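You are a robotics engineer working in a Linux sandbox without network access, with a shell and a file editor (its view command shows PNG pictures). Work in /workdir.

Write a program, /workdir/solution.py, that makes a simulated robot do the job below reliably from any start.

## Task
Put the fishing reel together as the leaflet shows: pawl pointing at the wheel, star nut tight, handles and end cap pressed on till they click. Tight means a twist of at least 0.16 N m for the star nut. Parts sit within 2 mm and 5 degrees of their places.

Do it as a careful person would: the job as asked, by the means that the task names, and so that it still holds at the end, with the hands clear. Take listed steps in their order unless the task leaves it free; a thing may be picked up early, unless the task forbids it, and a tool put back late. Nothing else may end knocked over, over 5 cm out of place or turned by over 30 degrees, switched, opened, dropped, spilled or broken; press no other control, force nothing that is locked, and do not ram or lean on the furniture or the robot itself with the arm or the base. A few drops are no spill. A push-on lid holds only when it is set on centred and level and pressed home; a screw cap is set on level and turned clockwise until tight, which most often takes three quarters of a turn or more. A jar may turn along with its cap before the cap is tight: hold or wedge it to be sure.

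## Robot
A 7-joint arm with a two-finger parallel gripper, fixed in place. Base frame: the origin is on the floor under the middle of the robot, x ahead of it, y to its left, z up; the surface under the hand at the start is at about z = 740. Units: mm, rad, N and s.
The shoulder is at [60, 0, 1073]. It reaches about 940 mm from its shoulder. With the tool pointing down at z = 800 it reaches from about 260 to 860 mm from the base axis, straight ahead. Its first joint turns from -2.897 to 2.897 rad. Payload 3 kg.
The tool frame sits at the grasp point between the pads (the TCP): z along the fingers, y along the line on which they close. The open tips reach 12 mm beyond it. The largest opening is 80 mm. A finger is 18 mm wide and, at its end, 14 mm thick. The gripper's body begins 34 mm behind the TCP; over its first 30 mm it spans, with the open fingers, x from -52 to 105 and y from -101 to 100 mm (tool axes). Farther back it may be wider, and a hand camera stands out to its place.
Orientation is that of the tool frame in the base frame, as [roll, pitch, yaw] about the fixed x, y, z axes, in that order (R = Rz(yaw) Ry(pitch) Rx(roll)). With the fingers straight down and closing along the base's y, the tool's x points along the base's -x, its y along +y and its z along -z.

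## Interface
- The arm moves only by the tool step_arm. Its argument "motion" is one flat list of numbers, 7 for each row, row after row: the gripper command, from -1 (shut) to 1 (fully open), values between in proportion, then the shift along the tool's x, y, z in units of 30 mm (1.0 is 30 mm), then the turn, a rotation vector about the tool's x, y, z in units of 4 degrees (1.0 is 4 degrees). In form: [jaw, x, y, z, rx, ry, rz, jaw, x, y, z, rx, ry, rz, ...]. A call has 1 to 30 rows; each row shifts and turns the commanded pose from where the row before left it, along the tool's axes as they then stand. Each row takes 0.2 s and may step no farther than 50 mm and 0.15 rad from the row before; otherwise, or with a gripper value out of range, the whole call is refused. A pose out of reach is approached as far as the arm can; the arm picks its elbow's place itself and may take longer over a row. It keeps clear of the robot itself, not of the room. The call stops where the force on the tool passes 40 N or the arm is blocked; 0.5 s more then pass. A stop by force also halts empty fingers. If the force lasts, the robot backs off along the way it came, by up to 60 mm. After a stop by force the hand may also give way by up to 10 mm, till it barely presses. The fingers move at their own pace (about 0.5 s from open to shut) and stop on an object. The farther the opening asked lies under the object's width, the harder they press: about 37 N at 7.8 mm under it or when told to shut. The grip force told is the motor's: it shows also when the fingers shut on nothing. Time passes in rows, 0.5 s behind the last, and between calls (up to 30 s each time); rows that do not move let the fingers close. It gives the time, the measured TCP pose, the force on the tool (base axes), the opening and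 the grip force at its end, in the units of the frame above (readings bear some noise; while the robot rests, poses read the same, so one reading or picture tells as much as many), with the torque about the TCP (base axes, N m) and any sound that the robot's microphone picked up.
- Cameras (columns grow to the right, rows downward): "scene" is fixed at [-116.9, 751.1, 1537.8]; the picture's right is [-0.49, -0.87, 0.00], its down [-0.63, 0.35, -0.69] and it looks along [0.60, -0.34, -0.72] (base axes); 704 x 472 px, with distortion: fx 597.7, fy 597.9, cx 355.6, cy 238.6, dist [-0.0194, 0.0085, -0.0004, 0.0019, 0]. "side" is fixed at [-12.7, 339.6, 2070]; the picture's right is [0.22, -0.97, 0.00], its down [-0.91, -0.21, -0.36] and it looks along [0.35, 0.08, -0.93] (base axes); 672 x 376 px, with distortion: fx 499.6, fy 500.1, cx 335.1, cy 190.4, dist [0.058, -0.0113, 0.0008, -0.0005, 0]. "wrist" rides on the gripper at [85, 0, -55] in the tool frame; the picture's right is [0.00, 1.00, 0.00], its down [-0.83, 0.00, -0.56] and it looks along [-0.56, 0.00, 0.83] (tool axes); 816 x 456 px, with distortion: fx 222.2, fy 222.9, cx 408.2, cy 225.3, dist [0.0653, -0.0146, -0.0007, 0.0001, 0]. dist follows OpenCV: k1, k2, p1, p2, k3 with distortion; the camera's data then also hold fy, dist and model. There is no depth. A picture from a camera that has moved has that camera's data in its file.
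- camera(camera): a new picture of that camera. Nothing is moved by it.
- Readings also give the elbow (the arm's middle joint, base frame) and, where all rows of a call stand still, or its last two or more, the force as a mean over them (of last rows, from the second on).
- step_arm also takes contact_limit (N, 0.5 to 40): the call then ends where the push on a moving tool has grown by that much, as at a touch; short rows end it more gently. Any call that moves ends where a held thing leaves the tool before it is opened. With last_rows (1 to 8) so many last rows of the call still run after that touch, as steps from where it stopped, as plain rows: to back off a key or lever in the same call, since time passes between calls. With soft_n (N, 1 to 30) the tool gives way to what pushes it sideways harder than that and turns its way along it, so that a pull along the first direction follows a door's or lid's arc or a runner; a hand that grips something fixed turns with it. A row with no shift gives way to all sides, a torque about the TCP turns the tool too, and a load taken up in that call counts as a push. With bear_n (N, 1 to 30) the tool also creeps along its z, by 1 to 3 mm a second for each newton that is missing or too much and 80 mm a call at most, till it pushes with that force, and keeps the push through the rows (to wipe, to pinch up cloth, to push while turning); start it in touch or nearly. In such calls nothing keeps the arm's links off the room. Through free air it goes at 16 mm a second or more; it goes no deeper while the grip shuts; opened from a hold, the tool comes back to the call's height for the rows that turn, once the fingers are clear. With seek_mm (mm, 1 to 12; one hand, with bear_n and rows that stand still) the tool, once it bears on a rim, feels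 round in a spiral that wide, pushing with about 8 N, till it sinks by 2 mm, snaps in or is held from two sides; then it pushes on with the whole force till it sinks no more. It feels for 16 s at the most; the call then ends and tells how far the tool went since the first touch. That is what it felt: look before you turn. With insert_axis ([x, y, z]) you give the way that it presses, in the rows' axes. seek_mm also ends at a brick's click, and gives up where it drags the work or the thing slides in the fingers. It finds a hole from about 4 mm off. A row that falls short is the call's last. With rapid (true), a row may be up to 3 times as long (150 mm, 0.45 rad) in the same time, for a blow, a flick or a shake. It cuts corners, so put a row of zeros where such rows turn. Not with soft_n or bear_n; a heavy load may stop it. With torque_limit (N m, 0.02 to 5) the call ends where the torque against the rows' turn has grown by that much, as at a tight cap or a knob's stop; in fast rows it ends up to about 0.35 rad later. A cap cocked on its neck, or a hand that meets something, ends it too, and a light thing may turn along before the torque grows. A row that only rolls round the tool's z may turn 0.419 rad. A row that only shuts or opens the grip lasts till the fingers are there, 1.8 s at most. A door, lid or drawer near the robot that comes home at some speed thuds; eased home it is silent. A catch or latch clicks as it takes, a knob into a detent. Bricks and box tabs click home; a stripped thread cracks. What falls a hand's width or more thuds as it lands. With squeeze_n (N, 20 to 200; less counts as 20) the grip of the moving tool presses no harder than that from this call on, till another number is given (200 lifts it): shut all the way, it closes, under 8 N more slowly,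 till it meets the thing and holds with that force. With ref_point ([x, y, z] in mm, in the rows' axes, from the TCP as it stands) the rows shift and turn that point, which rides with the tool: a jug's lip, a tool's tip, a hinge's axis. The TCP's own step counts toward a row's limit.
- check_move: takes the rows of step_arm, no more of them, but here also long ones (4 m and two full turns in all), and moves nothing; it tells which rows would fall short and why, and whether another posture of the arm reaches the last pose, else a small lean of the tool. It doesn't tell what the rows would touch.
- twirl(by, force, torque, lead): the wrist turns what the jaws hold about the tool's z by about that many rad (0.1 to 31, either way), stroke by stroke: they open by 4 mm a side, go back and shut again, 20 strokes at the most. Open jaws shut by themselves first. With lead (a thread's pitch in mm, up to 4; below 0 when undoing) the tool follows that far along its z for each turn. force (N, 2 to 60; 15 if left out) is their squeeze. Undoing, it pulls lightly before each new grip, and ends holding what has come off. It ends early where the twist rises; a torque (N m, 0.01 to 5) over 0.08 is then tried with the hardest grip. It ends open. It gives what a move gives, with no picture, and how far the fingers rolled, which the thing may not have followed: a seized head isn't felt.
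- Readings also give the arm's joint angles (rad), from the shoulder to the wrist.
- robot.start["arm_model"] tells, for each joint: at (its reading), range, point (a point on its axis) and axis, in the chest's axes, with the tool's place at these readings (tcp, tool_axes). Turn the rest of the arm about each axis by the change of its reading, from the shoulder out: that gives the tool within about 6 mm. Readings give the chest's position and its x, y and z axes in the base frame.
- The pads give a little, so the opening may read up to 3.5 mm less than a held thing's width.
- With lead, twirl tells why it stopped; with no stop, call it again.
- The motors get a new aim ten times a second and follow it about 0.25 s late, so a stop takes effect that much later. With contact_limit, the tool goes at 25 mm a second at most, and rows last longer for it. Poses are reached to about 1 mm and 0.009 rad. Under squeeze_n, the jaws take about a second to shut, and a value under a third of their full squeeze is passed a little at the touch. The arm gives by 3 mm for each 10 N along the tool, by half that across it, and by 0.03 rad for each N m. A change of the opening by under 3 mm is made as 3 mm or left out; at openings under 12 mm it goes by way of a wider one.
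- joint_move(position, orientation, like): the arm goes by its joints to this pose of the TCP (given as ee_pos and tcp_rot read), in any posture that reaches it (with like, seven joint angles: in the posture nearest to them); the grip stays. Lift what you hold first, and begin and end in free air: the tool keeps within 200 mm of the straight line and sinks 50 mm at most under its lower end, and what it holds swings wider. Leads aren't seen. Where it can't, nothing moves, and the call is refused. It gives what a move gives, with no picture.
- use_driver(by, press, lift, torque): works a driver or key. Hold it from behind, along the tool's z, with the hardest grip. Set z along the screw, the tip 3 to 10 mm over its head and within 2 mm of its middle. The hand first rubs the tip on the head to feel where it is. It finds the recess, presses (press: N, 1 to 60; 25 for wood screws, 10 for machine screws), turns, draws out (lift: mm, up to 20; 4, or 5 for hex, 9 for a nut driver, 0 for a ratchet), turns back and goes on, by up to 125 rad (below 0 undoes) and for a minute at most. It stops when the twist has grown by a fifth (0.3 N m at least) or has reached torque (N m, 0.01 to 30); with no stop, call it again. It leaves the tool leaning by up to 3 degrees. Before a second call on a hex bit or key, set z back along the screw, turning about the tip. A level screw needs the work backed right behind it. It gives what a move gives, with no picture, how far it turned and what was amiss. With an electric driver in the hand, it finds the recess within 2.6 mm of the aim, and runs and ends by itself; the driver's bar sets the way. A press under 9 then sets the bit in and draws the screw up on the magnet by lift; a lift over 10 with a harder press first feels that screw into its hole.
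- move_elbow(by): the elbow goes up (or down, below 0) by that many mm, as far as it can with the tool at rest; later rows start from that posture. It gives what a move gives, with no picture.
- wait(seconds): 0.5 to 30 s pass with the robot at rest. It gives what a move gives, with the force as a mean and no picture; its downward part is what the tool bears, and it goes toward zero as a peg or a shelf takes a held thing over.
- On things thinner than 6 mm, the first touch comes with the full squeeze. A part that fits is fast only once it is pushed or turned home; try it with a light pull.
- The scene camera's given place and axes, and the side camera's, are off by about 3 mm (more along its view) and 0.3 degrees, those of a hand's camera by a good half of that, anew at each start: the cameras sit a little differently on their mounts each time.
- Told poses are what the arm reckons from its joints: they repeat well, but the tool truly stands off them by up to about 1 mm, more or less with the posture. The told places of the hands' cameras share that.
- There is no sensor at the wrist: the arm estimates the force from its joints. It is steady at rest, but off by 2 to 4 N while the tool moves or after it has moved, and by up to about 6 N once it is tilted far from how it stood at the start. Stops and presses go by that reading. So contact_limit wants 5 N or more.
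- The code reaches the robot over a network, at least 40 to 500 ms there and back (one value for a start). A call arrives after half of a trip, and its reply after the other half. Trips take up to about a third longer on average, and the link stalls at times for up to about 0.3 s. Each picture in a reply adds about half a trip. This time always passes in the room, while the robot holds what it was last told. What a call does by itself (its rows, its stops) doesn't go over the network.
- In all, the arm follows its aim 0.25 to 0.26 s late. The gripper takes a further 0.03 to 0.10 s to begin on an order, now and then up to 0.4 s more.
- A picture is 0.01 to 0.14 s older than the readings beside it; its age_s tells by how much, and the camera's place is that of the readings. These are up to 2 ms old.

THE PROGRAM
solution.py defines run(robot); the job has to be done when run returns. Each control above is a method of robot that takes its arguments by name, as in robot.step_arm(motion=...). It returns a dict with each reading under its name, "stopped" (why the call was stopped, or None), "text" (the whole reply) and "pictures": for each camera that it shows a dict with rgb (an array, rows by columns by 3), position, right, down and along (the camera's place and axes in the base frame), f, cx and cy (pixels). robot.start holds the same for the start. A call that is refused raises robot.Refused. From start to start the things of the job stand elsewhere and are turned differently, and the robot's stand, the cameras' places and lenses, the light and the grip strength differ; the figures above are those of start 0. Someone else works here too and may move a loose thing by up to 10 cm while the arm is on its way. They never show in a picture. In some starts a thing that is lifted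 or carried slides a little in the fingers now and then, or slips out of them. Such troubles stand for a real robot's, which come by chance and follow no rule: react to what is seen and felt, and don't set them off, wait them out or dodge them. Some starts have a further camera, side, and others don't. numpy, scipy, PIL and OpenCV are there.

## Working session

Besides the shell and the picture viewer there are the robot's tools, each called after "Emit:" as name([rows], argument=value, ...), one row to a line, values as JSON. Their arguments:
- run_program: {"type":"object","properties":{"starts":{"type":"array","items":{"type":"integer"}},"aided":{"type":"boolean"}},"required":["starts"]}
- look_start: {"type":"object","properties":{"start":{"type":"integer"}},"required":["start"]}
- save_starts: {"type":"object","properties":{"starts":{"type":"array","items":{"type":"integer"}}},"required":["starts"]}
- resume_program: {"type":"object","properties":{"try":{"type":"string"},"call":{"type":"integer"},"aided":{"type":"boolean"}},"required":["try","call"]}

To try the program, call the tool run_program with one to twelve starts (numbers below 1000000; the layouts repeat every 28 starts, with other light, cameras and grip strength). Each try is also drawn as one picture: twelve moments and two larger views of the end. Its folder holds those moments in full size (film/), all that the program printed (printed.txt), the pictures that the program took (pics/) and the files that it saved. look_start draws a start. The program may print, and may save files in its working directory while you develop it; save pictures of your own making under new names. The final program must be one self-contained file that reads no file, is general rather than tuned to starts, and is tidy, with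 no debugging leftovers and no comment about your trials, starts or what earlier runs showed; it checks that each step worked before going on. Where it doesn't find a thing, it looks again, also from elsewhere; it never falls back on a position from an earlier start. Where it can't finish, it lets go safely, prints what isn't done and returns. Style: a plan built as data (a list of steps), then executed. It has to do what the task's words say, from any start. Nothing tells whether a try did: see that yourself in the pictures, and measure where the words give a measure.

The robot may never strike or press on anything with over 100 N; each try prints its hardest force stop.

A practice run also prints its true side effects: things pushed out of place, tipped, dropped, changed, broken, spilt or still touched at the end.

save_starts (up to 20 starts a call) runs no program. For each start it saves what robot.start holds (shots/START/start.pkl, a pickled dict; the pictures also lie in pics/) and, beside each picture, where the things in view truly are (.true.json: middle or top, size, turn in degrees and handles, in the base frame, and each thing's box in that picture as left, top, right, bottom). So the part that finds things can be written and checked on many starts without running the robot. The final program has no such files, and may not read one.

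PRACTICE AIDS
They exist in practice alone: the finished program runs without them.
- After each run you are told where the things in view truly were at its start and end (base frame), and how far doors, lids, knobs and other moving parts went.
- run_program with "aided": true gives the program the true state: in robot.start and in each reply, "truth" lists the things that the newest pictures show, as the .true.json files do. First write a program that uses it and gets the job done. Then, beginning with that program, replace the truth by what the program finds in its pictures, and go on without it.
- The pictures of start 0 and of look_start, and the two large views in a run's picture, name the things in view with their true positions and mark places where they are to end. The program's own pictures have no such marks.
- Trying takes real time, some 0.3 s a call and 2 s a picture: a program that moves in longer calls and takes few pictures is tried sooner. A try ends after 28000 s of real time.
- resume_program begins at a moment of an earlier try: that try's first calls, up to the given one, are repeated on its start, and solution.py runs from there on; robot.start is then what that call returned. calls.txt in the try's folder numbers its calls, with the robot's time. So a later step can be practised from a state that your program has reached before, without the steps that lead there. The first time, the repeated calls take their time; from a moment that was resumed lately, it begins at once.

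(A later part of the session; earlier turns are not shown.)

```bash
cd /workdir && ls && ls dev src && wc -l src/* && cat dev/build.sh && cat dev/debug.py && cat dev/inject.py
```

```text
__pycache__
dev
pics
runs
shots
solution.py
src
start0
viz
dev:
build.sh
capfeat.pkl
caplib.py
capset.pkl
debug.py
e1.py
e10.py
e11.py
e12.py
e2.py
e3.py
e4.py
e5.py
e6.py
e7.py
e8.py
e9.py
ed.py
exp.py
fix.pkl
inject.py
layouts.pkl
lg.sh
lib.py
mini.py
off.py
pr.sh
resume.py
sheet.py
solution_055.py
src_038
src_042b
src_045
src_049
src_052
src_053
src_054
sum.sh
survey.py
t1.py
t10.py
t11.py
t12.py
t13.py
t14.py
t15.py
t16.py
t17.py
t18.py
t19.py
t2.py
t20.py
t21.py
t22.py
t23.py
t24.py
t25.py
t26.py
t27.py
t28.py
t29.py
t3.py
t30.py
t31.py
t32.py
t33.py
t34.py
t35.py
t36.py
t37.py
t38.py
t39.py
t4.py
t40.py
t41.py
t42.py
t43.py
t44.py
t45.py
t46.py
t47.py
t48.py
t5.py
t50.py
t51.py
t52.py
t53.py
t54.py
t55.py
t56.py
t57.py
t58.py
t59.py
t6.py
t60.py
t61.py
t62.py
t63.py
t64.py
t65.py
t66.py
t67.py
t68.py
t69.py
t7.py
t70.py
t71.py
t8.py
t9.py
util.py
v038.py
x1.py
x2.py
x3.py
x4.py
xdrop.py

src:
a_head.py
b_models.py
c_vision.py
d_arm.py
e_bench.py
f_moves.py
g_job.py
  205 src/a_head.py
  230 src/b_models.py
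  247 src/c_vision.py
  195 src/d_arm.py
  300 src/e_bench.py
  253 src/f_moves.py
  555 src/g_job.py
 1985 total
#!/bin/bash
cd /workdir; cat src/*.py "$@" > solution.py; python3 -m py_compile solution.py && wc -l solution.py


# ======== development wrapper
import pickle, time, traceback
np.set_printoptions(precision=1, suppress=True, linewidth=200)
_run = run
REC = []
class Spy:
    def __init__(s, r): s.seen = []; s.r, s.start, s.Refused, s.truth, s.n, s.pics, s.clock = r, r.start, r.Refused, [], 0, 0, 0
    def __getattr__(s, name):
        def call(**kw):
            out = getattr(s.r, name)(**kw); s.n += 1
            if name == 'camera':
                s.pics += 1; s.truth = out.get('truth') or []; s.seen += [t for t in s.truth if not any(t['centre'] == u['centre'] for u in s.seen)]
            if 'clock' in out: s.clock = out['clock']
            if name == 'check_move':
                if 'every row is in reach' not in out['text']: log('  check:', out['text'][:160].replace('\n', ' '))
            elif name != 'camera':
                heard = [l for l in out['text'].split('\n') if l.startswith('heard') or 'out of reach' in l]
                if out['stopped'] or heard or name == 'twirl' or np.linalg.norm(out['contact_force']) > 9:
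                    log('  ', name[:5], np.array(out['ee_pos']), 'F', np.array(out['contact_force']), 'w', out['gripper_width'], (out['stopped'] or '').replace("the force on the tool changed by as much as was asked; the commanded pose now lies on the row's line, as far along as the tool got", 'TOUCH').split(';')[0][:110], heard or '', out.get('fingers rolled', ''))
            return out
        return call
def log(*a):
    with open('log.txt', 'a') as f: print(f'{SPY.n:3d} p{SPY.pics} {SPY.clock:.0f}s', *a, file=f)
def versus(kind, thing):
    if thing is None: return 'None'
    key = kind.name.split()[-1]
    c = apply(thing.pose, [6.5 if kind is PAWL else 0, 0, {SPOOL: 47}.get(kind, kind.height) / 2])
    T = [t for t in SPY.truth if t['name'].endswith(key)]
    out = f'{c} lean {lean_of(thing.pose):.0f}'
    if T:
        t = min(T, key=lambda t: np.linalg.norm(t['centre'] - c))
        out += f" ERR {c - t['centre']} tilt {t['tilt']}"
        if lean_of(thing.pose) > 60: out += f" dyaw {wrap(heading(thing.pose[:3, 2]) - t['yaw'] - 180):.0f}"
        elif kind.period: out += f" dyaw {wrap(thing.yaw - t['yaw'] - 180, kind.period):.1f} yaw {wrap(t['yaw'] + 180 - JOB.bench.base.yaw, kind.period):.0f}"
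    return out
def kind_of(thing): return next(k for k in PARTS if k.shape is thing.shape)
def state():
    b, a = JOB.bench, JOB.arm
    P = lambda t: None if t is None else t.pose.copy()
    return dict(pic=SPY.pics, call=SPY.n, base=P(b.base), rack=P(b.rack), leaflet=P(b.leaflet), outline=b.table_outline, loose={k.name: [P(t) for t in v] for k, v in b.loose.items()},
                mounted={PLAN.index(k): v for k, v in b.mounted.items()}, load=a.load and (kind_of(a.load).name, P(a.load)), reading={k: v for k, v in a.reading.items() if k != 'pictures'},
                opening=a.opening, shift=JOB.eye.shift, tone=JOB.eye.table_tone, truth=SPY.truth, step=STEP[0], home=[PLAN.index(k) for k in b.home], fallen=[k.name for k in b.fallen], fits=JOB.eye.base_fits)
STEP = [None]
def hook(cls, name, after=None, before=None):
    old = getattr(cls, name)
    def new(self, *a, **k):
        if before: before(self, *a)
        out = old(self, *a, **k)
        if after: after(self, out, *a)
        return out
    setattr(cls, name, new)
def rec(tag, **k):
    REC.append(dict(tag=tag, **state(), **k)); pickle.dump(REC, open('rec.pkl', 'wb'))
FITS = []
_fit = fit
def fit(*a, **k):
    out = _fit(*a, **k); FITS.append(out[1]); return out
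def _step(s, step): STEP[0] = PLAN.index(step); log('STEP', STEP[0], step); rec('step')
hook(Job, 'perform', before=_step)
hook(Eye, 'look', lambda s, out: rec('look'))
hook(Job, 'survey', lambda s, out: log('survey base', s.bench.base.place, round(s.bench.base.yaw, 1), 'leaflet', apply(np.linalg.inv(s.bench.base.pose), s.bench.leaflet.place), {k.name[-6:]: len(v) for k, v in s.bench.loose.items()}, 'cam', s.eye.shift))
hook(Eye, 'measure', lambda s, out, kind, *a: log('  measure', kind.name, len(a[1]), round(out[0], 2), versus(kind, out[1])))
hook(Eye, 'measure_load', lambda s, out, v: log('  load', np.round(FITS[-2:], 2).tolist(), s.arm.load.place, versus(kind_of(s.arm.load), s.arm.held)), lambda s, v: log('  load prior', s.arm.load.place))
hook(Eye, 'refit_base', lambda s, out, *a: log('  base', s.bench.base.place, round(s.bench.base.yaw, 1)))
hook(Eye, 'refit_spool', lambda s, out, *a: log('  spool', np.round(FITS[-2:], 2), [float(round(heading(p[:, 0]), 1)) for k, p in s.bench.mounted.items() if k.part is SPOOL], [round(wrap(t['yaw'] - s.bench.base.yaw - 90, 180) + 90) for t in SPY.truth if t['name'].endswith('spool') and s.bench.spool_step]))
hook(Eye, 'inspect', lambda s, out, step, v: log('  inspect', round(FITS[-1], 2), out and round(out.place[2] - 740 - step.seat, 1), versus(step.part, out)))
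for _n in ('grasp', 'mounting', 'pressing', 'parking', 'dragging', 'tipping', 'viewing', 'pinch'):
    hook(Planner, _n, lambda s, out, *a, _n=_n: log('  plan', _n, out, a[2:] if _n == 'grasp' else ''))
hook(Job, 'press', lambda s, out, *a: log('  pressed', round(out, 1)))
hook(Arm, 'seek', None, lambda s: log('  seek from', s.held.place - JOB.bench.post(PLAN[STEP[0]])))
hook(Arm, 'grip', None, lambda s, *w: s.load and (JOB.bench.spool_step or PLAN[STEP[0]].post not in HANDLE_PINS) and log('  release', s.held.place - JOB.bench.post(PLAN[STEP[0]])))
hook(Job, 'take', lambda s, out, *a: log('  took w', s.arm.width))
hook(Job, 'sight', lambda s, out, kinds, *a: log('  sight', {k.name: [t.place.round().tolist() for t in s.bench.loose[k]] for k in kinds} if len(kinds) == 1 else {k.name[-6:]: [int(min([np.hypot(*(k.middle(t) - u['centre'])[:2]) for u in SPY.seen if u['name'].endswith(k.name[-3:])], default=-1)) for t in s.bench.loose[k]] for k in kinds}))
hook(Arm, 'unwind', lambda s, out, *a: log('  unwound', s.pose, s.reading['joint angles']), lambda s, *a: log('  unwind', s.pose, s.reading['joint angles']))
def _init(s, out, r):
    global JOB
    JOB = s
hook(Job, '__init__', _init)
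_print = print
def print(*a, **k):
    if 'file' not in k: log('PRINT', *a)
    if 'file' in k or len(PRINTS) < 0 or a[0].startswith(('Not done', 'The reel')): _print(*a, **k)
    if 'file' not in k: PRINTS.append(a)
PRINTS = []
def run(robot):
    global SPY
    SPY = Spy(robot); t = time.time()
    try: _run(SPY)
    except Exception: _print(traceback.format_exc()[-900:])
    _print('clock', SPY.clock, 'real', round(time.time() - t), 'cpu', round(time.process_time()))

# ======== injected drops
_travel = Planner.travel
DROP = {}
def travel(s, goal):
    if 'rng' not in DROP:
        DROP['rng'] = rng = np.random.default_rng(int(abs(s.bench.loose[WHEEL][0].place[0]) * 1000) if s.bench.loose[WHEEL] else 0)
        DROP['steps'] = {10, int(rng.integers(8, 10)), *rng.choice(8, 3, replace=False).tolist()}
    if s.arm.load and STEP[0] in DROP['steps'] and np.linalg.norm((goal[:3] - s.bench.post(PLAN[STEP[0]]))[:2]) < 30 and np.linalg.norm((goal - s.arm.pose)[:2]) > 40:
        DROP['steps'].remove(STEP[0]); route = s.route(goal); corners = [s.arm.pose, *route]
        path = [p for a, b in zip(corners, route) for p in between(a, b, 15, 5) if np.abs(a - b).max() > 1]
        s.arm.follow(path[:1 + int(DROP['rng'].integers(int(len(path) * .9)))])
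        slip = Slip(s.arm.kind, s.arm.held.place); s.arm.grip(s.arm.gripped + PLAY); SPY.wait(seconds=1.5); SPY.camera(camera='wrist')
        log('DROPPED', slip.kind.name, slip.place, [(t['centre'], t['tilt']) for t in SPY.truth if t['name'].endswith(slip.kind.name[-3:])])
        raise slip
    return _travel(s, goal)
Planner.travel = travel
```

```bash
cd /workdir && cat src/a_head.py src/d_arm.py
```

```text
"""Puts the fishing reel together as its leaflet shows.

Every thing has a small solid model. The models serve to find and measure the things in the
pictures of the hand's camera, and to keep the hand clear of them. Lengths are in mm, angles in
degrees. A thing's pose is a 4 x 4 matrix; a pose of the tool is [x, y, z, yaw, tilt].
"""
import contextlib
import functools
import itertools
from dataclasses import dataclass

import cv2
import numpy as np
from scipy.ndimage import maximum_filter
from scipy.spatial import ConvexHull
from scipy.spatial.transform import Rotation

UP = np.array([0.0, 0.0, 1.0])


class Setback(Exception):
    """An attempt went wrong; the step can be tried again."""


class Slip(Setback):
    """A part has left the hand near a place."""

    def __init__(self, kind, place, how):
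        super().__init__(f'the {kind.name} {how}')
        self.kind, self.place = kind, place


# ---------------------------------------------------------------- geometry

def frame(place=(0, 0, 0), yaw=0.0, pitch=0.0):
    pose = np.eye(4)
    pose[:3, :3] = Rotation.from_euler('ZY', [yaw, pitch], degrees=True).as_matrix()
    pose[:3, 3] = place
    return pose


def tool_frame(pose):
    """Fingers down and the camera on the -x side at yaw 0; a tilt above 0 lowers the camera."""
    return frame(pose[:3], pose[3], -pose[4]) @ np.diag([-1.0, 1.0, -1.0, 1.0])


def apply(pose, points):
    return np.asarray(points, float) @ pose[:3, :3].T + pose[:3, 3]


def heading(vector):
    return np.degrees(np.arctan2(vector[1], vector[0]))


def towards_yaw(yaw):
    return np.array([np.cos(np.radians(yaw)), np.sin(np.radians(yaw)), 0.0])


def lean_of(pose):
    return np.degrees(np.arccos(np.clip(pose[2, 2], -1, 1)))


def wrap(angle, period=360.0):
    return (angle + period / 2) % period - period / 2


def unit(vectors):
    return vectors / (np.linalg.norm(vectors, axis=-1, keepdims=True) + 1e-9)


def circle(radius, count=20, at=(0, 0)):
    turn = np.arange(count) * 2 * np.pi / count
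    return np.c_[np.cos(turn), np.sin(turn)] * radius + at


def rectangle(x0, x1, y0, y1):
    return np.array([[x0, y0], [x1, y0], [x1, y1], [x0, y1]], float)


def level(outline, z):
    return np.c_[outline, np.full(len(outline), float(z))]


def lattice(x0, x1, y0, y1, step):
    xs, ys = (np.linspace(a, b, int(round((b - a) / step)) + 1) for a, b in ((x0, x1), (y0, y1)))
    return np.stack(np.meshgrid(xs, ys, indexing='ij'), -1)


class Shape:
    """Convex solids, the edges that show in a picture, and points of known colour.
    mouth: the radius of a blind hole in its foot, which shows dark."""

    def __init__(self, spacing=1.2, mouth=0.0):
        self.spacing, self.mouth = spacing, mouth
        self.solids, self.drums, self.paints = [], [], []
        self.points, self.tangents, self.skin = np.zeros((3, 0, 3))

    def line(self, start, end):
        start, end = np.asarray(start, float), np.asarray(end, float)
        count = max(1, int(round(np.linalg.norm(end - start) / self.spacing)))
        points = start + np.outer((np.arange(count) + 0.5) / count, end - start)
        self.points = np.r_[self.points, points]
        self.tangents = np.r_[self.tangents, np.tile(unit(end - start), (count, 1))]
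        return self

    def loop(self, corners):
        for start, end in zip(corners, np.roll(corners, -1, 0)):
            self.line(start, end)
        return self

    def rings(self, z, *radii, at=(0, 0)):
        for radius in radii:
            spokes = level(circle(1, max(10, int(2 * np.pi * radius / self.spacing))), 0)
            self.points = np.r_[self.points, spokes * radius + [*at, z]]
            self.tangents = np.r_[self.tangents, np.cross(UP, spokes)]
        return self

    def solid(self, corners):
        corners = np.asarray(corners, float)
        planes = np.unique(ConvexHull(corners).equations.round(4), axis=0)
        middle = corners.mean(0)
        self.solids.append((planes, middle, np.linalg.norm(corners - middle, axis=1).max()))
        low, high = corners.min(0), corners.max(0)
        grid = np.stack(np.meshgrid(*(np.linspace(a, b, 2 * int((b - a) / 20) + 3) for a, b in zip(low, high))), -1)
        grid = grid.reshape(-1, 3)
        depth = (grid @ planes[:, :3].T + planes[:, 3]).max(1)
        self.skin = np.r_[self.skin, corners, grid[(depth < 0.1) & (depth > -7)]]
        return self

    def block(self, outline, bottom, top):
        return self.solid(np.r_[level(outline, bottom), level(outline, top)])

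    def drum(self, radius, bottom, top, at=(0, 0), top_radius=None, outlined=True):
        count, top_radius = 32 if radius > 40 else 16, top_radius or radius
        if outlined:
            self.drums.append((np.array([*at, bottom], float), radius,
                               (top_radius - radius) / (top - bottom), top - bottom))
        return self.solid(np.r_[level(circle(radius, count, at), bottom), level(circle(top_radius, count, at), top)])

    def paint(self, colour, inside, outside=()):
        """The colour shows at the points inside, and not at those outside."""
        self.paints.append((colour, np.asarray(inside, float), np.asarray(outside, float).reshape(-1, 2)))
        return self

    def edges(self, pose, eye):
        """Edge points and their directions in the room, with the outlines of the drums seen from eye."""
        points, tangents = [self.points], [self.tangents]
        local_eye = apply(np.linalg.inv(pose), eye)
        for foot, radius, flare, height in self.drums:
            towards = (local_eye - foot) * [1, 1, 0]
            cosine = (radius + flare * (local_eye - foot)[2]) / (np.linalg.norm(towards) + 1e-9)
            if abs(cosine) < 0.9:
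                heights = np.arange(self.spacing / 2, height, self.spacing)
                for side in (-1, 1):
                    spoke = cosine * unit(towards) + side * np.sqrt(1 - cosine ** 2) * np.cross(UP, unit(towards))
                    points.append(foot + radius * spoke + np.outer(heights, UP + flare * spoke))
                    tangents.append(np.tile(unit(UP + flare * spoke), (len(heights), 1)))
        return apply(pose, np.concatenate(points)), np.concatenate(tangents) @ pose[:3, :3].T

    def entry(self, pose, eye, points, shrink=0.4):
        """How far along each ray from eye (0) to a point (1) the shape begins; infinite where it is missed."""
        inverse = np.linalg.inv(pose)
        rays = (points - eye) @ inverse[:3, :3].T
        eye = apply(inverse, eye) + 0 * rays
        directions = unit(rays)
        first = np.full(len(rays), np.inf)
        for planes, middle, radius in self.solids:
            near = np.linalg.norm(np.cross(middle - eye, directions), axis=1) < radius
            rate = rays[near] @ planes[:, :3].T
            rate[np.abs(rate) < 1e-9] = 1e-9
            meet = -(eye[near] @ planes[:, :3].T + planes[:, 3] + shrink) / rate
            enter = np.where(rate < 0, meet, -np.inf).max(1, initial=0.0)
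            leave = np.where(rate > 0, meet, np.inf).min(1, initial=np.inf)
            first[near] = np.minimum(first[near], np.where(enter < leave, enter, np.inf))
        return first

    def gap(self, pose, points, most=40.0):
        """The distance from the shape to the nearest of the points, a little short at its corners."""
        local = apply(np.linalg.inv(pose), points)
        for planes, middle, radius in self.solids:
            near = local[((local - middle) ** 2).sum(1) < (radius + max(most, 0)) ** 2]
            if len(near):
                most = min(most, (near @ planes[:, :3].T + planes[:, 3]).max(1).min())
        return most


@dataclass(eq=False)
class Thing:
    shape: Shape
    pose: np.ndarray

    @property
    def place(self):
        return self.pose[:3, 3]

    @property
    def yaw(self):
        return heading(self.pose[:3, 0])

    @property
    def heights(self):
        """Of its lowest and its highest point."""
        heights = apply(self.pose, self.shape.skin)[:, 2]
        return heights.min(), heights.max()


# ---------------------------------------------------------------- the arm

LIGHT_TOUCH, SNAG, FIRM_PUSH = 6.0, 18.0, 34.0
GENTLE_SQUEEZE, FULL_SQUEEZE = 20.0, 200.0
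PLAY = 11.0         # how much wider than a part the fingers open


def between(start, goal, stride, turn):
    """Tool poses in even steps from start, which is left out, to goal."""
    change = goal - start
    count = int(max(np.linalg.norm(change[:3]) / stride, np.abs(change[3:]).max() / turn)) + 1
    return [start + change * step / count for step in range(1, count + 1)]


def lifted(pose, by):
    return pose + [0, 0, by, 0, 0]


def tool_pose(point, spot, yaw, tilt):
    """The tool's pose that brings a point, given in the tool's axes, to a spot in the room."""
    return np.r_[spot - apply(tool_frame([0, 0, 0, yaw, tilt]), point), yaw, tilt]


class Arm:
    """Moves the tool, always from its measured pose. load is the held thing, in the tool's axes;
    gripped is the opening at which the fingers last came to rest."""
    YAW_RANGE = (-108, 198)
    FULL_STRETCH = 700.0

    def __init__(self, robot):
        self.robot, self.reading = robot, robot.start
        self.shoulder = np.add(robot.start['chest position'], robot.start['arm_model']['point'][0])
        self.opening, self.gripped, self.load, self.snapped = 80.0, 80.0, None, False

    @property
    def place(self):
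        return np.array(self.reading['ee_pos'], float)

    @property
    def tool(self):
        tool = frame(self.place)
        tool[:3, :3] = Rotation.from_euler('xyz', self.reading['tcp_rot']).as_matrix()
        return tool

    @property
    def pose(self):
        """The yaw counts whole turns, as the last joint does."""
        tool = self.tool
        rough_yaw = heading(self.place) - np.degrees(self.reading['joint angles'][6])
        yaw = rough_yaw + wrap(heading(tool[:3, 1]) - 90 - rough_yaw)
        return np.r_[self.place, yaw, heading([-tool[2, 2], tool[:3, 2] @ towards_yaw(yaw)])]

    @property
    def width(self):
        return self.reading['gripper_width']

    @property
    def force(self):
        return np.array(self.reading.get('mean force', self.reading['contact_force']), float)

    @property
    def held(self):
        return Thing(self.load.shape, self.tool @ self.load.pose)

    @property
    def kind(self):
        return next(kind for kind in PARTS if kind.shape is self.load.shape)

    @property
    def is_wound_up(self):
        """Whether the shoulder or the wrist has turned over, so that joints near their stops."""
        first, _, third, _, fifth, sixth, _ = np.degrees(self.reading['joint angles'])
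        return max(abs(first - heading(self.place)), abs(third), abs(fifth) * (sixth < 0)) > 95

    def stretch(self, pose):
        """How far the wrist is from the shoulder in this pose."""
        tool = tool_frame(pose)
        hand = apply(tool, [0, 0, -207]) - self.shoulder
        return np.hypot(hand @ tool[:3, 2], np.linalg.norm(np.cross(hand, tool[:3, 2])) - 88)

    def yaws_at(self, spot, yaws):
        """Those of the yaws, give or take whole turns, that the last joint allows over a spot."""
        least, most = heading(spot) + np.array(self.YAW_RANGE)
        return [yaw for yaw in least + (np.asarray(yaws) - least) % 360 if yaw <= most]

    def rows(self, frames, stride=45.0, turn=8.0):
        rows, last = [], self.tool
        for goal in frames:
            shift = goal[:3, 3] - last[:3, 3]
            spin = Rotation.from_matrix(last[:3, :3].T @ goal[:3, :3]).as_rotvec()
            count = int(max(np.linalg.norm(shift) / stride, np.degrees(np.linalg.norm(spin)) / turn)) + 1
            for done in np.arange(count) / count:
                axes = last[:3, :3] @ Rotation.from_rotvec(spin * done).as_matrix()
                rows.append([self.opening / 40 - 1, *(shift @ axes / count / 30), *(np.degrees(spin) / count / 4)])
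            last = goal
        return rows

    def frames(self, poses):
        corners = [self.pose, *poses]
        return [tool_frame(pose) for start, goal in zip(corners, poses) for pose in between(start, goal, 1000, 31)]

    def take_in(self, reading):
        """Notes a reply; tells whether the call ran to its end."""
        self.reading = reading
        self.snapped |= any(line.startswith('heard') and ('snap' in line or 'click' in line)
                            for line in reading['text'].splitlines())
        if self.load and (self.width < 0.75 * self.gripped - 1 or 'left the tool' in (reading['stopped'] or '')):
            self.lose('slipped out of the fingers')
        return not reading['stopped'] and 'out of reach' not in reading['text']

    def lose(self, how):
        """Gives up the load. The fingers open, lest they hold something fixed."""
        slip = Slip(self.kind, self.held.place, how)
        self.grip(self.gripped + PLAY)
        raise slip

    def send(self, rows, **options):
        try:
            return all(self.take_in(self.robot.step_arm(motion=np.ravel(rows[at:at + 30]).tolist(), **options))
                       for at in range(0, len(rows), 30))
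        except self.robot.Refused as refusal:
            raise Setback(f'a move was refused: {refusal}') from refusal

    def can_follow(self, poses):
        rows = self.rows(self.frames(poses), 1000, 45)
        motion = np.ravel(rows).tolist()
        return len(rows) <= 30 and 'every row is in reach' in self.robot.check_move(motion=motion)['text']

    def follow(self, poses, stride=45.0):
        if not self.send(self.rows(self.frames(poses), stride)):
            raise Setback('the arm was stopped on its way')

    def shift(self, by, stride=20.0, **options):
        return self.send(self.rows([frame(by) @ self.tool], stride), **options)

    def creep(self, rise):
        """Goes slowly up or down among things, and no farther where it snags; a load that is held down is let go.
        The first stop may be no more than the easing of a push."""
        height = self.place[2] + rise
        for _ in range(2):
            self.shift((height - self.place[2]) * UP, stride=5, contact_limit=SNAG)
            if not self.reading['stopped']:
                return
        if self.load and rise > 0:
            self.lose('could not be lifted')
        raise Setback('the hand is held back')

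    def settle(self, pose, within=0.4):
        """Goes straight to a pose nearby, and takes up what the joints' friction leaves."""
        for _ in range(6):
            miss = pose - self.pose
            if np.hypot(*miss[:2]) < within and abs(miss[2]) < 0.8 and np.abs(miss[3:]).max() < 0.8:
                break
            self.follow([self.pose + miss * (1.0 if np.abs(miss).max() > 2 else 0.7)], stride=15)

    def bear_down(self, rows, **options):
        self.send(rows, bear_n=LIGHT_TOUCH, insert_axis=(-UP @ self.tool[:3, :3]).tolist(), **options)

    def seek(self):
        """From a touch, feels round for a hole and sinks into it with a light push; tells whether it found one."""
        self.bear_down(self.rows([self.tool]) * 3, seek_mm=4)
        return 'sank' in (self.reading['stopped'] or '')

    def draw(self, way):
        """Moves sideways with a light push downward."""
        self.bear_down(self.rows([frame(way) @ self.tool], 3))

    def grip(self, opening, squeeze=FULL_SQUEEZE):
        self.opening, self.load = min(opening, 80.0), None
        done = self.send(self.rows([self.tool]), squeeze_n=squeeze)
        self.gripped = self.width
        return done

    def shut(self):
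        """Closes the fingers, gently at first; tells whether they did so without riding up on something."""
        height = self.place[2]
        return all(self.grip(0, squeeze) and self.place[2] < height + 2.5 for squeeze in (GENTLE_SQUEEZE, FULL_SQUEEZE))

    def unwind(self, pose):
        """Raises the elbow and, if there is a way, goes to a pose in a posture like the one that the arm began in.
        It needs free air all round."""
        like = [np.radians(heading(pose)), *self.robot.start['joint angles'][1:6], 0.0]
        orientation = Rotation.from_matrix(tool_frame(pose)[:3, :3]).as_euler('xyz')
        with contextlib.suppress(self.robot.Refused):
            self.take_in(self.robot.move_elbow(by=300))
            self.take_in(self.robot.joint_move(position=pose[:3].tolist(), orientation=orientation.tolist(), like=like))

    def twirl(self, **options):
        self.take_in(self.robot.twirl(**options))
        self.opening = self.width
        return self.reading['stopped'] or ''

    def picture(self):
        return self.robot.camera(camera='wrist')['pictures']['wrist']
```

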